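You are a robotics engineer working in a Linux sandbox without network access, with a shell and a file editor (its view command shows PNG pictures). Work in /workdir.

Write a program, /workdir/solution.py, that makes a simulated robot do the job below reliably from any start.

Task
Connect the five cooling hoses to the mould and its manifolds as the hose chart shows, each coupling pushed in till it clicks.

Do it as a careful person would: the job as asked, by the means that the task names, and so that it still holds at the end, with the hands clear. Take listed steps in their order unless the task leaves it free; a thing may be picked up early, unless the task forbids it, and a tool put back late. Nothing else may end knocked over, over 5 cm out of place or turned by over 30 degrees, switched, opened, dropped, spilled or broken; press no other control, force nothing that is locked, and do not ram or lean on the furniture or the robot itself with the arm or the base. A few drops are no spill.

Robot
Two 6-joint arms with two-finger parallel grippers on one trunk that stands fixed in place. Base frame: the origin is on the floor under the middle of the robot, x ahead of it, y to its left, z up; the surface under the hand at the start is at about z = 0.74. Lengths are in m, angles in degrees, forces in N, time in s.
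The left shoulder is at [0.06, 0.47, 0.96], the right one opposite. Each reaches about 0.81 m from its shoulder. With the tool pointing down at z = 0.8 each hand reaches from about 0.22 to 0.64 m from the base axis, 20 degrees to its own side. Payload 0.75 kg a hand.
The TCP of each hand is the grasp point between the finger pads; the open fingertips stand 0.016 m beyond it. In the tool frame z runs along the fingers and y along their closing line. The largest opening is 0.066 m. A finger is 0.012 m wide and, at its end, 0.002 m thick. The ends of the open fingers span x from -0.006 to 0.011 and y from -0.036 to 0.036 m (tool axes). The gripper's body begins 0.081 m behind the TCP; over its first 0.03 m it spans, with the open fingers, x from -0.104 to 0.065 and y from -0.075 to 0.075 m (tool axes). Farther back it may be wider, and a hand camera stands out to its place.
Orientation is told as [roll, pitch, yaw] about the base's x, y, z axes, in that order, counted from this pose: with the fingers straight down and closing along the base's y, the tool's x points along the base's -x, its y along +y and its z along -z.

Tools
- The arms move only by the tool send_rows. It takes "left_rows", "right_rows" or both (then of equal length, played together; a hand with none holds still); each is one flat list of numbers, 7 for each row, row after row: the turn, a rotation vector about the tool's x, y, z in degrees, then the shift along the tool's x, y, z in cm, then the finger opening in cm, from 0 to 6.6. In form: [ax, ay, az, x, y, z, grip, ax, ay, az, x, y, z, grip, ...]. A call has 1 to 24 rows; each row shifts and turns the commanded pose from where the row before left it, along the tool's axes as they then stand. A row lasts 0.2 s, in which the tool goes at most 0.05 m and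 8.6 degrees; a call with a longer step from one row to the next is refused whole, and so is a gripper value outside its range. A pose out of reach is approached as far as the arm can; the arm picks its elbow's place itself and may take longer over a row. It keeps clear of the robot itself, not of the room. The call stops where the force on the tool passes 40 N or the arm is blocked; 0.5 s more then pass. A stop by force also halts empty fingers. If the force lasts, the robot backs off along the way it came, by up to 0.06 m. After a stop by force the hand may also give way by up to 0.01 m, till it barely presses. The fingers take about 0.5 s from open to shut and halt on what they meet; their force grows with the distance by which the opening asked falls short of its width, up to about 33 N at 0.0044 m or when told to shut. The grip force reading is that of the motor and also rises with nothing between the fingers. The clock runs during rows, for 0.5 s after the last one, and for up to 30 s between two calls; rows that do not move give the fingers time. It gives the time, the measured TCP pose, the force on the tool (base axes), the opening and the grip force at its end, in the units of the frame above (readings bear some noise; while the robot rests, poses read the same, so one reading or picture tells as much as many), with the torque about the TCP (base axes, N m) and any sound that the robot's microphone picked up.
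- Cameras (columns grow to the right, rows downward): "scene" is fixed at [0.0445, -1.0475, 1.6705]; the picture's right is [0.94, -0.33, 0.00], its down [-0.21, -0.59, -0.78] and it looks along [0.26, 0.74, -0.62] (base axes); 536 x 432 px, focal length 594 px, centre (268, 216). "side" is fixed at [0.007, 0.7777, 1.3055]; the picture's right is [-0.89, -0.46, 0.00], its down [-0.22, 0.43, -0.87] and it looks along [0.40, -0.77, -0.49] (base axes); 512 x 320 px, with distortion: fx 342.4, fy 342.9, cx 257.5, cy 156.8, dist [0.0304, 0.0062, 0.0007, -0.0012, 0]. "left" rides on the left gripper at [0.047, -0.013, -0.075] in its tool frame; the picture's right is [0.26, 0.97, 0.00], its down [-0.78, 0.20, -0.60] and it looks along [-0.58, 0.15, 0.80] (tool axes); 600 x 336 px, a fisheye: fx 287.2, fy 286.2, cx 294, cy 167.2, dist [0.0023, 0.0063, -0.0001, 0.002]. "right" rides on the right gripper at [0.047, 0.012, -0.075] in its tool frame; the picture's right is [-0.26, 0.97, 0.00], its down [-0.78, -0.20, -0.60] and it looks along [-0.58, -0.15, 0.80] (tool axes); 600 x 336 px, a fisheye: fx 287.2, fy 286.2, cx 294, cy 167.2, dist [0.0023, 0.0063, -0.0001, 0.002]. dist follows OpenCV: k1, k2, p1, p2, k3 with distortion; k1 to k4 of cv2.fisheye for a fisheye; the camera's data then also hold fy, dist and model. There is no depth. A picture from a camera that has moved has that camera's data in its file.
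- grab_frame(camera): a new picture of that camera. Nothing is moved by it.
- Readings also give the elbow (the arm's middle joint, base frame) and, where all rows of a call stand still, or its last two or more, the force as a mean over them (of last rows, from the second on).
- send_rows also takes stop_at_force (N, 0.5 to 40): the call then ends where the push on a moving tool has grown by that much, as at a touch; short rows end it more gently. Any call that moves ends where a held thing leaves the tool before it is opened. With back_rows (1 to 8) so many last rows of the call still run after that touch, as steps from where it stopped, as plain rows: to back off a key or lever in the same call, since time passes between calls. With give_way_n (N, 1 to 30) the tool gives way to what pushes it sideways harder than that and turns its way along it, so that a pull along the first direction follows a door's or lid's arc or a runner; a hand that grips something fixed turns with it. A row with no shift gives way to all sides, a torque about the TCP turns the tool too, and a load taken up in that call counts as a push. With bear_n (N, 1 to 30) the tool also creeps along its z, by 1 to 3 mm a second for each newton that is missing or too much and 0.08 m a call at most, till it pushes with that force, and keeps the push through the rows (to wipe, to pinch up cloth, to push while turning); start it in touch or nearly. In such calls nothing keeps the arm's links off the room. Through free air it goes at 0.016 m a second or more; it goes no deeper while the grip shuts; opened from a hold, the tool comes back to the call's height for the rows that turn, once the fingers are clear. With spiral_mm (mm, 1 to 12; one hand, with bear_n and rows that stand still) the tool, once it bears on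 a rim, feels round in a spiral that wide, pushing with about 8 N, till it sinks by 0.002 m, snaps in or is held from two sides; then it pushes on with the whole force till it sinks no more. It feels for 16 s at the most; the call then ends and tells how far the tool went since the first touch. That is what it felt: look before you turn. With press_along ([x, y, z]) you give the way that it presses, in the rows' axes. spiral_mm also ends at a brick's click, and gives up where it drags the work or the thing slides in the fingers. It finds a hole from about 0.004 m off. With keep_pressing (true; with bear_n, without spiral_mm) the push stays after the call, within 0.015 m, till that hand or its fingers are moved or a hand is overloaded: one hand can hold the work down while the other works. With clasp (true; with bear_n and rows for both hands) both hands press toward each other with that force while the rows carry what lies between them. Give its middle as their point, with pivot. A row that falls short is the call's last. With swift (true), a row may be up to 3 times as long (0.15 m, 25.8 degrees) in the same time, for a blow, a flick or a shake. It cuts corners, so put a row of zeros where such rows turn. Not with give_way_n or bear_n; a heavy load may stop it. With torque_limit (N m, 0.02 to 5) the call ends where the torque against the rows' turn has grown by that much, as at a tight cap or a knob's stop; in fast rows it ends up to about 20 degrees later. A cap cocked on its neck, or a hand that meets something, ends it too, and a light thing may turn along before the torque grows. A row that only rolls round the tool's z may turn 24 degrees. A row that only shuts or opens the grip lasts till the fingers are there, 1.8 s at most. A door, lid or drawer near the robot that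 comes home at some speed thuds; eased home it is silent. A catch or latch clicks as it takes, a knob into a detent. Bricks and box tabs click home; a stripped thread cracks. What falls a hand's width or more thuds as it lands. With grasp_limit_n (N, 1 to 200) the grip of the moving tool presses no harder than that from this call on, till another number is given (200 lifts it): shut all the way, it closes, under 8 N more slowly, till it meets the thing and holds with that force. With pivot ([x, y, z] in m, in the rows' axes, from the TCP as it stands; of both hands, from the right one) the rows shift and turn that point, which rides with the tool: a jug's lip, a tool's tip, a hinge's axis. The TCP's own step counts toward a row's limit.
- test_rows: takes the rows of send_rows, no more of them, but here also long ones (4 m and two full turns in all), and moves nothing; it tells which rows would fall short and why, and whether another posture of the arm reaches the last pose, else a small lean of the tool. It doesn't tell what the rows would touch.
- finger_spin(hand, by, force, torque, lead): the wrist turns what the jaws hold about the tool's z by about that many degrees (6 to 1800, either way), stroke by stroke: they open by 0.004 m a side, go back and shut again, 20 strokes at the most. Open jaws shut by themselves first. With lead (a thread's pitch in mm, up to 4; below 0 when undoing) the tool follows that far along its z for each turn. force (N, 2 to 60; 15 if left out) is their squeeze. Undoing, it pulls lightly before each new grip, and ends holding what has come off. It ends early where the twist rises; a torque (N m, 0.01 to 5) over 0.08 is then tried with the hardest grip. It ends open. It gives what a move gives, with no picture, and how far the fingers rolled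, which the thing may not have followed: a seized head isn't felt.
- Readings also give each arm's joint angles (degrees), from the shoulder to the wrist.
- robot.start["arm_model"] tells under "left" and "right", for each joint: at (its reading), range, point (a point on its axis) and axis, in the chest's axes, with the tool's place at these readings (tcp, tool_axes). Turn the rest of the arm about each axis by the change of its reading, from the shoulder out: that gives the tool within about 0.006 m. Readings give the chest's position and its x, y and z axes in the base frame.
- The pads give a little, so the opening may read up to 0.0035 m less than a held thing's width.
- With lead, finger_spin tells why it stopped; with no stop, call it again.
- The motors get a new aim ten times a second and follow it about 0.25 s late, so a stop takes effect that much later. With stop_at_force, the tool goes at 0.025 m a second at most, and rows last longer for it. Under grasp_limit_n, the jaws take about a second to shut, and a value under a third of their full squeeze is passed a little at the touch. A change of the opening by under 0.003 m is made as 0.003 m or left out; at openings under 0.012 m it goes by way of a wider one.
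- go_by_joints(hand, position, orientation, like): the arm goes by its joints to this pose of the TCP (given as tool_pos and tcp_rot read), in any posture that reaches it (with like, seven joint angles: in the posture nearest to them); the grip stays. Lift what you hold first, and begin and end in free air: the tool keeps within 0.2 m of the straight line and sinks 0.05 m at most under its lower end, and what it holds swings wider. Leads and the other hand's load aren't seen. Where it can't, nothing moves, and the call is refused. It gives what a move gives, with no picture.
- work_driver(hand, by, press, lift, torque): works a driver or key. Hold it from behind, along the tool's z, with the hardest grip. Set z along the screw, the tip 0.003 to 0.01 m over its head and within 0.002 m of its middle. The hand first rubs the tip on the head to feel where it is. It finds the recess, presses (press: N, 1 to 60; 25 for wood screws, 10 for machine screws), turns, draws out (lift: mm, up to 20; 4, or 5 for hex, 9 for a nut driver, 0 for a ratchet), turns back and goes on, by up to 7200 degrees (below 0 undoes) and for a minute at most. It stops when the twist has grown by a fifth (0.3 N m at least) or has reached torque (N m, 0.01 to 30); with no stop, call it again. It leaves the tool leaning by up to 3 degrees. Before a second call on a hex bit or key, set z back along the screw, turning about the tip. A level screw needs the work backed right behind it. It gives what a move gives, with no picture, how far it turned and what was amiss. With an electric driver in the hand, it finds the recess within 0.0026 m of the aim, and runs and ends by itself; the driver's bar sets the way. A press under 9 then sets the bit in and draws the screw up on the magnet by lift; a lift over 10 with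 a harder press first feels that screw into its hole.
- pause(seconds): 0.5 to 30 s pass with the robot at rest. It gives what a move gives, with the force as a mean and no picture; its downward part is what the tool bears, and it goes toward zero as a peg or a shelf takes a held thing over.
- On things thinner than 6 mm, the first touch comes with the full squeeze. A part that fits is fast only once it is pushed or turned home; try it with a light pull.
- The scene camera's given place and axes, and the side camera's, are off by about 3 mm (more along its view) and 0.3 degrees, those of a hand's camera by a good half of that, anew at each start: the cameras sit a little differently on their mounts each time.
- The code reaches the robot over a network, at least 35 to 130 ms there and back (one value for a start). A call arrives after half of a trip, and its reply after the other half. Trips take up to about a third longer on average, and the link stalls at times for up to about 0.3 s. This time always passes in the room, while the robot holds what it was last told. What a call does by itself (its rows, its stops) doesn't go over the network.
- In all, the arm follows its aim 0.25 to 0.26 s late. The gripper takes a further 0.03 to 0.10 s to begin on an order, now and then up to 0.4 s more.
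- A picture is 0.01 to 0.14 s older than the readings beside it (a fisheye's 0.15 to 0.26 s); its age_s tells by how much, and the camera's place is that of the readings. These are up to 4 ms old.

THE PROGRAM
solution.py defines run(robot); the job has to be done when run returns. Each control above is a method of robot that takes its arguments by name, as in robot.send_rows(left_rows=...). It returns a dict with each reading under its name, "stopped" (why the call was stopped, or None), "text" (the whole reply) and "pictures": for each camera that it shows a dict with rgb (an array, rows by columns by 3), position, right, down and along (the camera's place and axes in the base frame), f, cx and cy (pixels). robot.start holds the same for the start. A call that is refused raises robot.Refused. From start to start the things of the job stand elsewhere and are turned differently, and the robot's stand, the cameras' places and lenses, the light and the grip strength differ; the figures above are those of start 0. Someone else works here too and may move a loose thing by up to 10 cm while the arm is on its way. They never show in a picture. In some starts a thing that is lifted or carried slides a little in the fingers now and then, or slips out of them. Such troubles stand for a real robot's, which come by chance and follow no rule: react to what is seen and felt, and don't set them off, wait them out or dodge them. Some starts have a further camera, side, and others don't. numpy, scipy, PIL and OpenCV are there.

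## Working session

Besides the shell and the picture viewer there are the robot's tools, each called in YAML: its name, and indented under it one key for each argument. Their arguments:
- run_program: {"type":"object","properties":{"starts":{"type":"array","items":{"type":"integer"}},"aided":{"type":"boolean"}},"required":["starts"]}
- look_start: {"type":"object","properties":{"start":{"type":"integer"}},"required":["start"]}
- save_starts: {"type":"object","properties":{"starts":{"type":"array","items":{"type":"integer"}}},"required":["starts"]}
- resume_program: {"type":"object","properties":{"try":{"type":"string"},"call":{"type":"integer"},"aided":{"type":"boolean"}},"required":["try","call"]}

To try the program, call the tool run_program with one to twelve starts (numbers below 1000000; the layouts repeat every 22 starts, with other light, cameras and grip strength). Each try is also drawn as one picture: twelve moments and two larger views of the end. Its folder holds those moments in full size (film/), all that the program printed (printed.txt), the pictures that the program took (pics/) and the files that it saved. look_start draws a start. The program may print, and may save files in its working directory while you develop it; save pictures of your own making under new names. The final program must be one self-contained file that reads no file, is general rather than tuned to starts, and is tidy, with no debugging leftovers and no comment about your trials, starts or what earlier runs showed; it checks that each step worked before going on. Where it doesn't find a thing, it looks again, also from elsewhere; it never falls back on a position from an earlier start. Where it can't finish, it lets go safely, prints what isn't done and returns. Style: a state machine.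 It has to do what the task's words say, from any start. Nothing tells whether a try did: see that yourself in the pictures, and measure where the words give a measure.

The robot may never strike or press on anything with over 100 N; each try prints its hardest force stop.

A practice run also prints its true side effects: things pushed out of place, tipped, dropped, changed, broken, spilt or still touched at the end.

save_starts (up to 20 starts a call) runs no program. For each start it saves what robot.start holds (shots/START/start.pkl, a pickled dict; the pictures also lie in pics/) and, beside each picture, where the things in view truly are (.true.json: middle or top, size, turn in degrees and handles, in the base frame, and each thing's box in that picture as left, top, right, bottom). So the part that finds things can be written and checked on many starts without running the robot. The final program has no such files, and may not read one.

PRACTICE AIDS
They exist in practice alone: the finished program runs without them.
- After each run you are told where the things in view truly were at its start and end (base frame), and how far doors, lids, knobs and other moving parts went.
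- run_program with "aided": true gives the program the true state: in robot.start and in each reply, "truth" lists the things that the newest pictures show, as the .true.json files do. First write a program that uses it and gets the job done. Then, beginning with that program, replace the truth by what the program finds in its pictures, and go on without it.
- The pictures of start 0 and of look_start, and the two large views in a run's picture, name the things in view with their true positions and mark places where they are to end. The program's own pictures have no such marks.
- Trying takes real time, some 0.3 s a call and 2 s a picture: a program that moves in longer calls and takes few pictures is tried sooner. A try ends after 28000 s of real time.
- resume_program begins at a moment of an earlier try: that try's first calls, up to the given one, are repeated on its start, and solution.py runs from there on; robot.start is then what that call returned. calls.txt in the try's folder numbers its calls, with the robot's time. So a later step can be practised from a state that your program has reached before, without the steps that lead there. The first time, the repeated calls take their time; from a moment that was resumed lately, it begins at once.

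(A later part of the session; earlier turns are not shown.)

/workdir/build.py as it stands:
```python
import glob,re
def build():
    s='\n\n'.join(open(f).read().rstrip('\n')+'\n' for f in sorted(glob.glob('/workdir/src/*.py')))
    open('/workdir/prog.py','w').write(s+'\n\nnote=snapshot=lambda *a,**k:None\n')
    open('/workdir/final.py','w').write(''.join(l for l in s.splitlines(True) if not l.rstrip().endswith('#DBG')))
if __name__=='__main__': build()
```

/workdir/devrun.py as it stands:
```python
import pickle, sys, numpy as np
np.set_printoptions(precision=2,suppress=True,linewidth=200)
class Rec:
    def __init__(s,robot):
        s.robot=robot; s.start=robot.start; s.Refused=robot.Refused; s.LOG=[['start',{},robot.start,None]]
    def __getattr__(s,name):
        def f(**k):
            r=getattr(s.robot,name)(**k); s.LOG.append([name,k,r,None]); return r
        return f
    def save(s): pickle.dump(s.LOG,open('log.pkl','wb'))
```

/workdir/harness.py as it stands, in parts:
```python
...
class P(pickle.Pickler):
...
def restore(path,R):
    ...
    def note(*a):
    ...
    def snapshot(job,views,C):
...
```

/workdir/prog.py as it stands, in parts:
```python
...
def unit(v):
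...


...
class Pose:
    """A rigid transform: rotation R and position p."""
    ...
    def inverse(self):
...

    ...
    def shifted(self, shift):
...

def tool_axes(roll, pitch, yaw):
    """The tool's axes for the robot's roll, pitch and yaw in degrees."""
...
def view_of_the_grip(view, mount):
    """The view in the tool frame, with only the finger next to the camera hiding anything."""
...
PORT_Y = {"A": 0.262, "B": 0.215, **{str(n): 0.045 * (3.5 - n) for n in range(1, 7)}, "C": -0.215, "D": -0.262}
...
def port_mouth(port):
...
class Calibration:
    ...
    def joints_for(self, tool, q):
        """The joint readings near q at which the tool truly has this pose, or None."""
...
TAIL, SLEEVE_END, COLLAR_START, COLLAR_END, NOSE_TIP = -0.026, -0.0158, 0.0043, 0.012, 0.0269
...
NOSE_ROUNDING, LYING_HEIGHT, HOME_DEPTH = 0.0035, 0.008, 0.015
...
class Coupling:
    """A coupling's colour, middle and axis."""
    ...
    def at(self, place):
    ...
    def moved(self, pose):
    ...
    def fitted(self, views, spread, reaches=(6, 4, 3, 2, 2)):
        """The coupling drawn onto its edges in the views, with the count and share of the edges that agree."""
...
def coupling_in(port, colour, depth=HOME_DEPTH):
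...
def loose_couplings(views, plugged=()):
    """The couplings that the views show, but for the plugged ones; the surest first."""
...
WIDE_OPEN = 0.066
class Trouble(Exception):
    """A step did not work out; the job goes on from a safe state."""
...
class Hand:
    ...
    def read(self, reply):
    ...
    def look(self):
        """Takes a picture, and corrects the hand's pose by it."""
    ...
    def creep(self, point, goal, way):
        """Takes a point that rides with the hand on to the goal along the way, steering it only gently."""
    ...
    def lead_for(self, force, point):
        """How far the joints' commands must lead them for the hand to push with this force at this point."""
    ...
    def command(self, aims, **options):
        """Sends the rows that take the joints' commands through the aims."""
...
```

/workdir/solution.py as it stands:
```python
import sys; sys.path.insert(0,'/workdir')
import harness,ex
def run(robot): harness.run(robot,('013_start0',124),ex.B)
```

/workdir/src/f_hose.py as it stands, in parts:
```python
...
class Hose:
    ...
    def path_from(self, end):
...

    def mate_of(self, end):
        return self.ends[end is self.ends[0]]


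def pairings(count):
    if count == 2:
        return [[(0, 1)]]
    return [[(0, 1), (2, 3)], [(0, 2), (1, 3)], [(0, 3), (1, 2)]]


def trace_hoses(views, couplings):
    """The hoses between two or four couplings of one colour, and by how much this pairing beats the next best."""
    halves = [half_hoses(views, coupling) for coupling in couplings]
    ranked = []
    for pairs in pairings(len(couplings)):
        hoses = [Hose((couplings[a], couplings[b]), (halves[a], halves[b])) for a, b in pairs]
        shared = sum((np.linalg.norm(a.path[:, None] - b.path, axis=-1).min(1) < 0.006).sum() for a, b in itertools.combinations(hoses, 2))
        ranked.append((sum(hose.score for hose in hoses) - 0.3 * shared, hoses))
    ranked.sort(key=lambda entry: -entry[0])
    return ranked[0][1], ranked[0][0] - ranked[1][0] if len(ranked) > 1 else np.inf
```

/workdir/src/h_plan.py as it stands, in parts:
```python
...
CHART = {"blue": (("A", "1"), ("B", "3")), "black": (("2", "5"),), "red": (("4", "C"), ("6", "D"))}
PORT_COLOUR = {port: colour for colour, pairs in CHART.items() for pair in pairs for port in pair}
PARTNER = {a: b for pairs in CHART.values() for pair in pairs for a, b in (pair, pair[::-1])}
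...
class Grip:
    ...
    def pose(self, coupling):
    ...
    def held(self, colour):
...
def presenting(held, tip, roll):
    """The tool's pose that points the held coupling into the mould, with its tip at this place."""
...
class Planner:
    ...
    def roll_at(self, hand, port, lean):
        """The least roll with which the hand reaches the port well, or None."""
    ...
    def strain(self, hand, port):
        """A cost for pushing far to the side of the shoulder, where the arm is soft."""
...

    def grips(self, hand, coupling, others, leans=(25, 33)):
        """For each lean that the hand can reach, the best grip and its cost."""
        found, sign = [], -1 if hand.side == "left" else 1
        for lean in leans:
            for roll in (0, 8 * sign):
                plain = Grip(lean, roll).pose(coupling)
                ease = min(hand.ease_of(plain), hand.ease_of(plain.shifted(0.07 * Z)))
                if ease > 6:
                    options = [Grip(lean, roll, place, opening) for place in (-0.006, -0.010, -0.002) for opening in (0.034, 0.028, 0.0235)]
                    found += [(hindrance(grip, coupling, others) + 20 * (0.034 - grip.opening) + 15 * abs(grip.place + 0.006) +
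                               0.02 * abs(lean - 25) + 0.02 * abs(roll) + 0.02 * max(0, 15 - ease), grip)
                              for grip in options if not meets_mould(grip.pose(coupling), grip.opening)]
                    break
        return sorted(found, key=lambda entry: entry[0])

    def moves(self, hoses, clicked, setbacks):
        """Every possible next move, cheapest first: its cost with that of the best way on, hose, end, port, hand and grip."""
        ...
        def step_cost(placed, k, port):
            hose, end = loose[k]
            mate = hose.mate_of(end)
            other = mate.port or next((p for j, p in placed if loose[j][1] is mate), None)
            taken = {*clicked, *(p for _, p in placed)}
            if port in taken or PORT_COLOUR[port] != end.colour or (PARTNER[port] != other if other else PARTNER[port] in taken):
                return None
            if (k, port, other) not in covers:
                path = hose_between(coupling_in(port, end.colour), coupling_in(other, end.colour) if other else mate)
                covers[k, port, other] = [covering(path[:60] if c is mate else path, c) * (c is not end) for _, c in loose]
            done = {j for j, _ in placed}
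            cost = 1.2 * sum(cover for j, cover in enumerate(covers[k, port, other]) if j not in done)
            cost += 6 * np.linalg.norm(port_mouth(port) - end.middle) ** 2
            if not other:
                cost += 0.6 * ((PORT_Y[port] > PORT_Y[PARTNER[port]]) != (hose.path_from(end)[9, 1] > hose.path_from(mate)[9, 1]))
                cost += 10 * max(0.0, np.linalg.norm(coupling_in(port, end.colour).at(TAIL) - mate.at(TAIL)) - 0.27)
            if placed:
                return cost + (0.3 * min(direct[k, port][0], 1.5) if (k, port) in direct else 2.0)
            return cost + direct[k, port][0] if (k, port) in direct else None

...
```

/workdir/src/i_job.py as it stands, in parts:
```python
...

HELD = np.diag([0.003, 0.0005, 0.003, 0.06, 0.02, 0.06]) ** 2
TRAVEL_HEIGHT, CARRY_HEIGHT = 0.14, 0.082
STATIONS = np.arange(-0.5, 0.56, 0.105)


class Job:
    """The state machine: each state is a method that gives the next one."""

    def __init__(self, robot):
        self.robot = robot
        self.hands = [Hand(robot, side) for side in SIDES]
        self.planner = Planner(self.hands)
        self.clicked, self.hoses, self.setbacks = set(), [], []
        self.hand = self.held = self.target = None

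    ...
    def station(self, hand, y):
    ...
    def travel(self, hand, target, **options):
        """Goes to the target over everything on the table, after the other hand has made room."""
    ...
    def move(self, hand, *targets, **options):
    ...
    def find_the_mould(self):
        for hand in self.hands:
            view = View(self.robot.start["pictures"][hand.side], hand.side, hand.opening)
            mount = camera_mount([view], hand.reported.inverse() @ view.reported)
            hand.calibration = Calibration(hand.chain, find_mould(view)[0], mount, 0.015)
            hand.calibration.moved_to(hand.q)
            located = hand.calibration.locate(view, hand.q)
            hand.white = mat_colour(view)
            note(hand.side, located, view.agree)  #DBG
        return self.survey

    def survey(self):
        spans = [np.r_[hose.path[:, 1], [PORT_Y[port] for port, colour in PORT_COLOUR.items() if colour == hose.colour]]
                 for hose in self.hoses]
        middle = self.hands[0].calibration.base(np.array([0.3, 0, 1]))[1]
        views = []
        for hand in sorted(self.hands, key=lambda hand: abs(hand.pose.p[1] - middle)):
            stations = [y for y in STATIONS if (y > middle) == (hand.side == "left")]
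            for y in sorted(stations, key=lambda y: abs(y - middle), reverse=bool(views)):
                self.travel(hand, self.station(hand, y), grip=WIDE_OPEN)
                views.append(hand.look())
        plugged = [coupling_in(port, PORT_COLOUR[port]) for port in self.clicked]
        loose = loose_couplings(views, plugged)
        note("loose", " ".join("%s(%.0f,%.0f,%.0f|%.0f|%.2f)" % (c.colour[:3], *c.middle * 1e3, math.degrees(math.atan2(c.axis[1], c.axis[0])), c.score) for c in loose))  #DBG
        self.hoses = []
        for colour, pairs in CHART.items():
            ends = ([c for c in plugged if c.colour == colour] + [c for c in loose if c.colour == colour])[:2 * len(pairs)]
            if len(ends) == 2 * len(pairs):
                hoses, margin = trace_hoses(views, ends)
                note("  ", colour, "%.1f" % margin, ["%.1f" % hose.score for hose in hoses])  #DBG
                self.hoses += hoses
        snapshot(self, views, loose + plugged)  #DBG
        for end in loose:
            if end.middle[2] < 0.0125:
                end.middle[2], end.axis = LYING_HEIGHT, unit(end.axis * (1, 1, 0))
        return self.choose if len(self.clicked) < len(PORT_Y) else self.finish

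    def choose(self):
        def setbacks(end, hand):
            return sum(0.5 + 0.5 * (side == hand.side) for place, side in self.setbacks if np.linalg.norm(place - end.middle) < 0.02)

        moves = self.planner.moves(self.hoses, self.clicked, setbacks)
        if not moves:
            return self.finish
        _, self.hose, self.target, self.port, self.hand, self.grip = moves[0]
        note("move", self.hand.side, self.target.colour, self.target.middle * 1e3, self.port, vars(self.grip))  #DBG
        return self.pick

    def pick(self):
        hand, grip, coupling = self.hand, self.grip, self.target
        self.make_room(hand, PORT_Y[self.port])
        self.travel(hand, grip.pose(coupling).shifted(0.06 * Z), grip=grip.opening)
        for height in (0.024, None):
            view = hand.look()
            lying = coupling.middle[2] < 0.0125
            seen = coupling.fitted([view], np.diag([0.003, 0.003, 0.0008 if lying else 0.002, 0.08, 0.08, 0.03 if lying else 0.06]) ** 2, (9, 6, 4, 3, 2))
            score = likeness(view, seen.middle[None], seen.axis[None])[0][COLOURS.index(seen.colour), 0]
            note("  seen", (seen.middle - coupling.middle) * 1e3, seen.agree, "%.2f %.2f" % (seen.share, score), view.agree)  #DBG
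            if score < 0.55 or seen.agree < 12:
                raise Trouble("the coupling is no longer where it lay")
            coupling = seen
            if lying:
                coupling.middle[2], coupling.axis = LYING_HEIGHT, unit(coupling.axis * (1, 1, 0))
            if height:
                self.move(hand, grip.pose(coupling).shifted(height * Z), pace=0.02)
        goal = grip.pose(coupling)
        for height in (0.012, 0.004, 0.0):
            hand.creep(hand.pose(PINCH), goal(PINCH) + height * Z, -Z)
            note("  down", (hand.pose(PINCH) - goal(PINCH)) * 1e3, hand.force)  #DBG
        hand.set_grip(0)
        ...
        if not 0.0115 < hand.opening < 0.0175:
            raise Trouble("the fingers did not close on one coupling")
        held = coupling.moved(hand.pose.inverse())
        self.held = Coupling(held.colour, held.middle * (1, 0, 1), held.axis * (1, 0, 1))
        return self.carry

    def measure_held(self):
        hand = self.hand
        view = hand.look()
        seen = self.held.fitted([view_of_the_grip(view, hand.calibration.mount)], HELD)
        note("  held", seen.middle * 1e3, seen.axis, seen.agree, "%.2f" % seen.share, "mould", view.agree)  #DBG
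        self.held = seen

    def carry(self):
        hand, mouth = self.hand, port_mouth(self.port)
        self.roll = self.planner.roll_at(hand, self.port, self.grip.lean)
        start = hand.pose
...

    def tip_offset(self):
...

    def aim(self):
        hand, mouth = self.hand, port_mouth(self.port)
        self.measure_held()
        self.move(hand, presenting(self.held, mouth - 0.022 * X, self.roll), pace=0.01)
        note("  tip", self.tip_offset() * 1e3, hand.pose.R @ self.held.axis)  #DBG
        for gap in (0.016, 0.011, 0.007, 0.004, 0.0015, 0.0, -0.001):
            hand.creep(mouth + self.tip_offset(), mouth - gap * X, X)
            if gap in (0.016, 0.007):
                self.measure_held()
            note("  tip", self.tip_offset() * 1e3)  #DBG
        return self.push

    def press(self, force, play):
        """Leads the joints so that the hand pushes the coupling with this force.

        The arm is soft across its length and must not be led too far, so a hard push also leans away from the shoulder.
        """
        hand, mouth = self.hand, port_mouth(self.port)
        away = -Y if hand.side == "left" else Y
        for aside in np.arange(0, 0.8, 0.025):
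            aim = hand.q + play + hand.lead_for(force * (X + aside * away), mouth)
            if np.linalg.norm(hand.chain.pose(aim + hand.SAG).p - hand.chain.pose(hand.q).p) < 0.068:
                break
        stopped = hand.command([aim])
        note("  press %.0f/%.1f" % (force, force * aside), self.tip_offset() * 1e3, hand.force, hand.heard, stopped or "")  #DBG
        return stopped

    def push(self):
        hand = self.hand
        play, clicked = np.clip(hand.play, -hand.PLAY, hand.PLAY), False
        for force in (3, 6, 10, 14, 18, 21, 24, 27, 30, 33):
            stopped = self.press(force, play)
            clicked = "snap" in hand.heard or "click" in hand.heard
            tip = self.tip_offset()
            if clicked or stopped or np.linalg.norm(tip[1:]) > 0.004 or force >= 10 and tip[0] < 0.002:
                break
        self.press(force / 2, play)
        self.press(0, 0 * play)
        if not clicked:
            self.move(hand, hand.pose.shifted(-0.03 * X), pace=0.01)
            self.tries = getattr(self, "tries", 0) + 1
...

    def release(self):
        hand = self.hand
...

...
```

View /workdir/tmp/a.png

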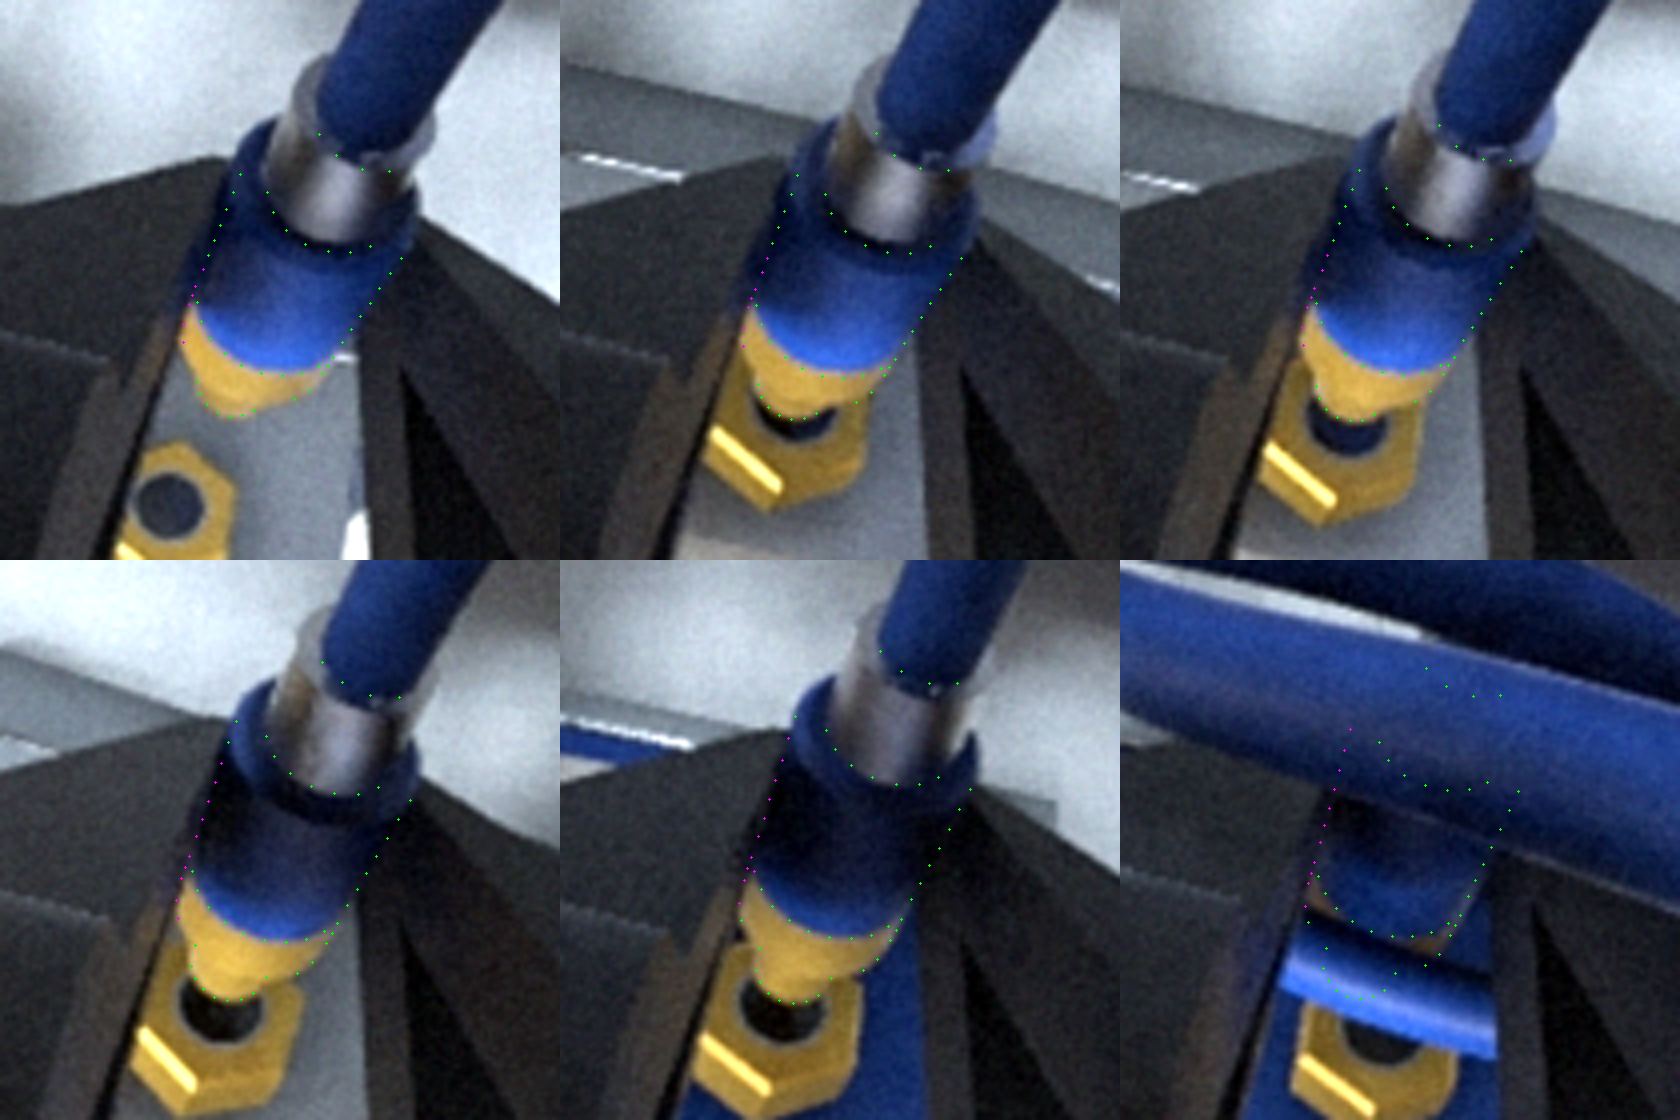

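```bash
cd /workdir; python3 - <<'E'
import re
s=open('src/i_job.py').read()
def sub(a,b,new):
    global s
    i=s.index(a); j=s.index(b,i); s=s[:i]+new+s[j:]
sub('''            note(hand.side, located''','''    def choose''','''            note(hand.side, located, view.agree)  #DBG
        for hand in self.hands:
            outward = 1 if hand.side == "left" else -1
            for y, yaw in ((0.2, 15), (0.42, 40)):
                self.travel(hand, Pose(tool_axes(0, -5, -yaw * outward), [-0.18, y * outward, 0.15]))
                view = hand.look()
                note(hand.side, view.located, view.agree)  #DBG
        return self.survey

    def look_over(self, low, high):
        """Views of the table from the stations between these two places."""
        middle = self.hands[0].calibration.base(np.array([0.3, 0, 1]))[1]
        stations, views = STATIONS[(STATIONS > low) & (STATIONS < high)], []
        for hand in sorted(self.hands, key=lambda hand: abs(hand.pose.p[1] - middle)):
            own = [y for y in stations if (y > middle) == (hand.side == "left")]
            nearer_end = own and abs(own[-1] - hand.pose.p[1]) < abs(own[0] - hand.pose.p[1])
            for y in own[::-1] if nearer_end else own:
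                self.travel(hand, self.station(hand, y), grip=WIDE_OPEN)
                views.append(hand.look())
        return views

    def survey(self):
        open_ports = [port for port in PORT_Y if port not in self.clicked]
        if not open_ports:
            return self.finish
        places = [y for hose in self.hoses if not all(end.port in self.clicked or end is self.target and self.port in self.clicked for end in hose.ends) for y in hose.path[:, 1]]
        places += [PORT_Y[port] for port in open_ports]
        views = self.look_over(*((min(places) - 0.1, max(places) + 0.1) if len(self.hoses) == 5 else (-1, 1)))
        plugged = [coupling_in(port, PORT_COLOUR[port]) for port in sorted(self.clicked)]
        loose = loose_couplings(views, plugged)
        note("loose", " ".join("%s(%.0f,%.0f,%.0f|%.0f|%.2f)" % (c.colour[:3], *c.middle * 1e3, math.degrees(math.atan2(c.axis[1], c.axis[0])), c.score) for c in loose))  #DBG
        self.hoses = []
        for colour, pairs in CHART.items():
            ends = ([c for c in plugged if c.colour == colour] + [c for c in loose if c.colour == colour])[:2 * len(pairs)]
            if len(ends) == 2 * len(pairs):
                hoses, margin = trace_hoses(views, ends)
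                note("  ", colour, "%.1f" % margin, ["%.1f" % hose.score for hose in hoses])  #DBG
                self.hoses += hoses
        snapshot(self, views, loose + plugged)  #DBG
        for end in loose:
            if end.middle[2] < 0.0125:
                end.middle[2], end.axis = LYING_HEIGHT, unit(end.axis * (1, 1, 0))
        return self.choose

''')
s=s.replace("self.hand = self.held = self.target = None","self.hand = self.held = self.target = self.port = None")
sub('''        held = coupling.moved(hand.pose.inverse())''','''    def carry''','''        held = coupling.moved(hand.pose.inverse())
        self.held = self.taken = Coupling(held.colour, held.middle * (1, 0, 1), held.axis * (1, 0, 1))
        self.tries = 0
        note("  taken", self.held.middle * 1e3, self.held.axis)  #DBG
        return self.carry

    def measure_held(self):
        hand = self.hand
        view = hand.look()
        seen = self.taken.fitted([view_of_the_grip(view, hand.calibration.mount)], HELD)
        note("  held", seen.middle * 1e3, seen.axis, seen.agree, "%.2f" % seen.share, "mould", view.agree)  #DBG
        self.held = seen

''')
sub('''    def aim''','''    def release''','''    def aim(self):
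        hand, mouth = self.hand, port_mouth(self.port) + AIM_ABOVE * Z
        self.measure_held()
        self.move(hand, presenting(self.held, mouth - 0.022 * X, self.roll), pace=0.01)
        note("  tip", self.tip_offset() * 1e3, hand.pose.R @ self.held.axis)  #DBG
        for _ in range(4):
            for gap in (0.015, 0.01, 0.006, 0.003):
                hand.creep(hand.pose(self.held.at(NOSE_TIP)), mouth - gap * X, X)
                if gap == 0.015:
                    self.measure_held()
                if gap == 0.006:
                    hand.look()
                note("  tip", self.tip_offset() * 1e3)  #DBG
            if np.linalg.norm(self.tip_offset()[1:] - (0, AIM_ABOVE)) < 0.0015:
                break
            self.move(hand, presenting(self.held, mouth - 0.034 * X, self.roll), presenting(self.held, mouth - 0.022 * X, self.roll), pace=0.012)
        else:
            raise Trouble("the coupling cannot be brought before its port")
        for gap in (0.001, -0.001):
            hand.creep(hand.pose(self.held.at(NOSE_TIP)), mouth - gap * X, X)
            note("  tip", self.tip_offset() * 1e3)  #DBG
        return self.push

    def push(self):
        hand = self.hand
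        presser = Presser(hand, self.held, port_mouth(self.port), self.roll)
        for force in (3, 7, 11, 15, 19, 22, 25, 27, 29, 31, 34):
            stopped = presser.press(force)
            clicked = "snap" in hand.heard or "click" in hand.heard
            tip = self.tip_offset()
            if clicked or stopped or np.linalg.norm(tip[1:]) > 0.004 or force >= 19 and tip[0] < 0.006:
                break
        if not stopped:
            presser.press(force / 2)
        presser.press(0)
        if not clicked:
            self.move(hand, hand.pose.shifted(-0.03 * X), pace=0.01)
            self.tries += 1
            if self.tries == 3:
                raise Trouble("the coupling did not click")
            self.taken = self.held
            self.move(hand, presenting(self.held, port_mouth(self.port) - 0.038 * X, self.roll), pace=0.02)
            return self.aim
        presser.press(-6)
        presser.press(0)
        self.clicked.add(self.port)
        return self.release

''')
s=s.replace('''class Job:''','''class Presser:
    """Pushes a held coupling into its port with a given force, and keeps it straight meanwhile.

    The arm is soft across its length and must not be led too far, so a hard push also leans away from the shoulder.
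    """

    LONGEST_LEAD = 0.070

    def __init__(self, hand, held, mouth, roll):
        self.hand, self.held, self.mouth, self.roll = hand, held, mouth, roll
        self.play = np.clip(300 * (self.straight(mouth + 0.01 * X) - self.straight(mouth)), -1, 1) * hand.PLAY
        self.trim, self.lift = np.zeros(6), 0.0

    def straight(self, tip):
        q = self.hand.calibration.joints_for(presenting(self.held, tip, self.roll), self.hand.q)
        return self.hand.q if q is None else q

    def press(self, force):
        hand = self.hand
        tip = hand.pose(self.held.at(NOSE_TIP))
        q = self.straight(tip)
        self.trim = np.clip(self.trim + 0.4 * (q - hand.q), -0.02, 0.02)
        self.lift = np.clip(self.lift - 1500 * (tip[2] - self.mouth[2] - AIM_ABOVE), -6, 6)
        away = -Y if hand.side == "left" else Y
        for aside in np.arange(0, 0.8, 0.025):
            push = force * (X + aside * away - 0.12 * Z) + self.lift * (force > 0) * Z
            aim = q + self.trim + np.sign(force) * self.play + hand.lead_for(push, self.mouth)
            if np.linalg.norm(hand.chain.pose(aim + hand.SAG).p - hand.chain.pose(hand.q).p) < self.LONGEST_LEAD:
                break
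        stopped = hand.command([aim])
        note("  press %.0f/%.1f" % (force, force * aside), (hand.pose(self.held.at(NOSE_TIP)) - self.mouth) * 1e3, hand.force, hand.heard, stopped or "")  #DBG
        return stopped


class Job:''')
s=s.replace("TRAVEL_HEIGHT, CARRY_HEIGHT = 0.14, 0.082","TRAVEL_HEIGHT, CARRY_HEIGHT, AIM_ABOVE = 0.14, 0.082, 0.0005")
s=s.replace("HELD = np.diag([0.003, 0.0005, 0.003, 0.06, 0.02, 0.06]) ** 2","HELD = np.diag([0.002, 0.0003, 0.002, 0.04, 0.015, 0.04]) ** 2")
s=s.replace("STATIONS = np.arange(-0.5, 0.56, 0.105)","STATIONS = np.arange(-0.525, 0.56, 0.105)")
open('src/i_job.py','w').write(s)

s=open('src/h_plan.py').read()
s=s.replace("leans=(25, 33)","leans=(25, 17, 31)")
s=s.replace('''                cost += 0.6 * ((PORT_Y[port] > PORT_Y[PARTNER[port]]) != (hose.path_from(end)[9, 1] > hose.path_from(mate)[9, 1]))
                cost += 10 * max(0.0, np.linalg.norm(coupling_in(port, end.colour).at(TAIL) - mate.at(TAIL)) - 0.27)
''','''                left = PORT_Y[port] > PORT_Y[PARTNER[port]]
                cost += 1.5 * (left != (hose.turning(end) > 0))
                cost += 1.2 * np.clip(((mate.at(TAIL)[1] - PORT_Y[port]) * (1 if left else -1) + 0.07) / 0.07, 0, 1)
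                cost += 6 * max(0.0, np.linalg.norm(coupling_in(port, end.colour).at(TAIL) - mate.at(TAIL)) - 0.3)
                cost += 0.2 * sum(PORT_COLOUR[p] == end.colour and PARTNER[p] not in taken for p in taken)
''')
open('src/h_plan.py','w').write(s)
s=open('src/f_hose.py').read()
s=s.replace('''    def mate_of''','''    def turning(self, end):
        """How far the hose turns to the left on its way from this end; a U turns left from its left end."""
        steps = np.diff(self.path_from(end), axis=0)
        headings = np.unwrap(np.arctan2(steps[:, 1], steps[:, 0]))
        return headings[-1] - headings[0]

    def mate_of''')
s=s.replace('''def pairings(count):
    if count == 2:
        return [[(0, 1)]]
    return [[(0, 1), (2, 3)], [(0, 2), (1, 3)], [(0, 3), (1, 2)]]
''','''def pairings(couplings):
    """The ways to join the couplings in pairs that do not go against the chart."""
    def allowed(a, b):
        ports = [coupling.port for coupling in couplings]
        return all(ports[j] is None or PARTNER[ports[j]] == ports[k] or ports[k] is None and PARTNER[ports[j]] not in ports
                   for j, k in ((a, b), (b, a)))

    ways = [[(0, 1)]] if len(couplings) == 2 else [[(0, 1), (2, 3)], [(0, 2), (1, 3)], [(0, 3), (1, 2)]]
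    return [pairs for pairs in ways if all(allowed(*pair) for pair in pairs)]
''').replace("pairings(len(couplings))","pairings(couplings)")
open('src/f_hose.py','w').write(s)
E
python3 build.py; cat > t2.py <<'E'
import harness,prog,sys,time
from rec import *
prog.note=print
job,st=harness.restore(f'runs/{sys.argv[1]}/states/{sys.argv[2]}.pkl',None); job.planner.rolls={}
for h in job.hands:
    for lean in (25,17,31): print(h.side,lean,[(p,job.planner.roll_at(h,p,lean)) for p in PORT_Y if job.planner.strain(h,p)<9])
t=time.time(); m=job.planner.moves(job.hoses,job.clicked,lambda e,h:0); print(time.time()-t)
for x in m[:4]: print(round(x[0],2),x[2].colour,x[2].middle,x[3],x[4].side,vars(x[5]))
E
python3 t2.py 013_start0 23;  python3 t2.py 013_start0 616 | tail -4; printf "import sys; sys.path.insert(0,'/workdir')\nfrom harness import run\n" > solution.py
```

```text
left 25 [('A', 0), ('B', 0), ('1', 0), ('2', -8), ('3', -16), ('4', -24)]
left 17 [('A', 0), ('B', 0), ('1', -8), ('2', -16), ('3', -24), ('4', -30)]
left 31 [('A', None), ('B', 0), ('1', 0), ('2', -8), ('3', -16), ('4', -24)]
right 25 [('2', None), ('3', 24), ('4', 16), ('5', 8), ('6', 0), ('C', 0), ('D', 0)]
right 17 [('2', None), ('3', 30), ('4', 30), ('5', 16), ('6', 8), ('C', 0), ('D', 0)]
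right 31 [('2', None), ('3', 24), ('4', 16), ('5', 8), ('6', 0), ('C', 0), ('D', 0)]
plan 1.66 bla(-132,-58)>5 bla(-122,54)>2 blu(-107,25)>3 blu(-97,144)>B blu(-73,322)>1 blu(-5,420)>A
0.9686992168426514
1.66 black [-0.1 -0.1  0. ] 5 right {'lean': 25, 'roll': 0, 'place': -0.006, 'opening': 0.034}
1.79 black [-0.1  0.1  0. ] 2 left {'lean': 25, 'roll': 0, 'place': -0.006, 'opening': 0.028}
2.02 blue [-0.1  0.1  0. ] B left {'lean': 25, 'roll': 0, 'place': -0.006, 'opening': 0.034}
2.77 blue [-0.1  0.   0. ] 3 left {'lean': 25, 'roll': 0, 'place': -0.006, 'opening': 0.028}
1.61 red [-0.1 -0.3  0. ] 6 right {'lean': 17, 'roll': 0, 'place': -0.006, 'opening': 0.034}
2.48 red [-0.  -0.5  0. ] D right {'lean': 17, 'roll': 0, 'place': -0.006, 'opening': 0.034}
2.99 red [-0.  -0.5  0. ] 6 right {'lean': 17, 'roll': 0, 'place': -0.006, 'opening': 0.034}
4.17 red [-0.1 -0.3  0. ] D right {'lean': 17, 'roll': 0, 'place': -0.006, 'opening': 0.034}
```

```bash
cd /workdir && ls && wc -l src/*.py && cat solution.py && cat build.py && cat harness.py
```

```text
__pycache__
an1.py
an10.py
an11.py
an12.py
an13.py
an14.py
an15.py
an16.py
an17.py
an18.py
an19.py
an2.py
an20.py
an3.py
an4.py
an5.py
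an6.py
an7.py
an8.py
an9.py
build.py
bundle.py
bundle2.py
bundle3.py
cam.py
dev.py
devrun.py
ex.py
exp.py
final.py
harness.py
hv.py
kin.py
lay.py
pics
prog.py
pu.py
reach.py
rec.py
rig0.py
runs
shots
solution.py
src
start0
sv.py
t1.py
t2.py
tmp
util.py
   64 src/a_geometry.py
  163 src/b_camera.py
  156 src/c_mould.py
  127 src/d_arm.py
  211 src/e_coupling.py
   99 src/f_hose.py
  155 src/g_hand.py
  183 src/h_plan.py
  277 src/i_job.py
 1435 total
import sys; sys.path.insert(0,'/workdir')
from harness import run
import glob,re
def build():
    s='\n\n'.join(open(f).read().rstrip('\n')+'\n' for f in sorted(glob.glob('/workdir/src/*.py')))
    open('/workdir/prog.py','w').write(s+'\n\nnote=snapshot=lambda *a,**k:None\n')
    open('/workdir/final.py','w').write(''.join(l for l in s.splitlines(True) if not l.rstrip().endswith('#DBG')))
if __name__=='__main__': build()
import sys,time,pickle,traceback,os,shutil,copy; sys.path.insert(0,'/workdir')
import numpy as np, cv2
import prog
from devrun import Rec
import rec
np.set_printoptions(precision=1,suppress=True,linewidth=200)
class P(pickle.Pickler):
    def persistent_id(s,o): return 'robot' if isinstance(o,Rec) else None
def restore(path,R):
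    class U(pickle.Unpickler):
        def persistent_load(s,i): return R
    return U(open(path,'rb')).load()
def run(robot,resume=None,script=None,echo=False):
    """resume=(try,call)"""
    R=Rec(robot); f=open('notes.txt','w'); n=[0]; base=resume[1] if resume else 0; box={}
    call=lambda:base+len(R.LOG)-1
    os.makedirs('states',exist_ok=True)
    def note(*a):
        t=['[%d]'%call(),*[np.array2string(x,precision=3) if isinstance(x,np.ndarray) and abs(np.linalg.norm(x)-1)<1e-6 else x for x in a]]
        print(*t,file=f); f.flush()
        if echo: print(*t)
        if a[0]=='--' and not os.path.exists('states/%d.pkl'%call()):
            with open('states/%d.pkl'%call(),'wb') as g: P(g).dump((box['job'],a[1]))
    def snapshot(job,views,C):
        n[0]+=1; im=rec.draw(views,C,job.hoses,S=760); cv2.putText(im,'%d call %d'%(n[0],call()),(5,15),0,0.5,(0,255,0))
        cv2.imwrite('survey%02d.png'%n[0],im[...,::-1])
        pickle.dump(dict(views=[(v.rgb,v.side,v.opening,v.focal,v.centre,v.dist,v.pose.R,v.pose.p,[h.white for h in job.hands if h.side==v.side][0]) for v in views],clicked=set(job.clicked),
            hoses=[(h.colour,h.path,[(c.middle,c.axis,c.port) for c in h.ends]) for h in job.hoses]),open('survey%02d.pkl'%n[0],'wb'))
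    prog.note,prog.snapshot=note,snapshot
    def pr(*a):
        note('PRINT',*a)
        if not echo: print('[%d]'%call(),*[str(x)[:110] for x in a])
    prog.print=pr
    t=time.time()
    try:
        if resume:
            job,state=restore('/workdir/runs/%s/states/%d.pkl'%resume,R)
            for k,v in vars(prog.Job.__new__(prog.Job)).items(): job.__dict__.setdefault(k,v)
            box['job']=job
            if script: script(job)
            else: job.run(getattr(job,state))
        else:
            job=box['job']=prog.Job(R); job.run()
    except Exception: note(traceback.format_exc()); print(traceback.format_exc()[-600:])
    finally:
        if not isinstance(robot,Fake): R.save()
        print('real %.0f s'%(time.time()-t))
class Fake:
    class Refused(Exception): pass
    def __init__(s,path): s.L=pickle.load(open(path,'rb')); s.start=s.L[0][2]; s.i=0
    def __getattr__(s,name):
        def f(**k):
            s.i+=1; assert s.L[s.i][0]==name,(s.i,name); return s.L[s.i][2]
        return f
if __name__=='__main__':
    os.chdir('runs/'+sys.argv[1]); run(Fake('log.pkl'))
```

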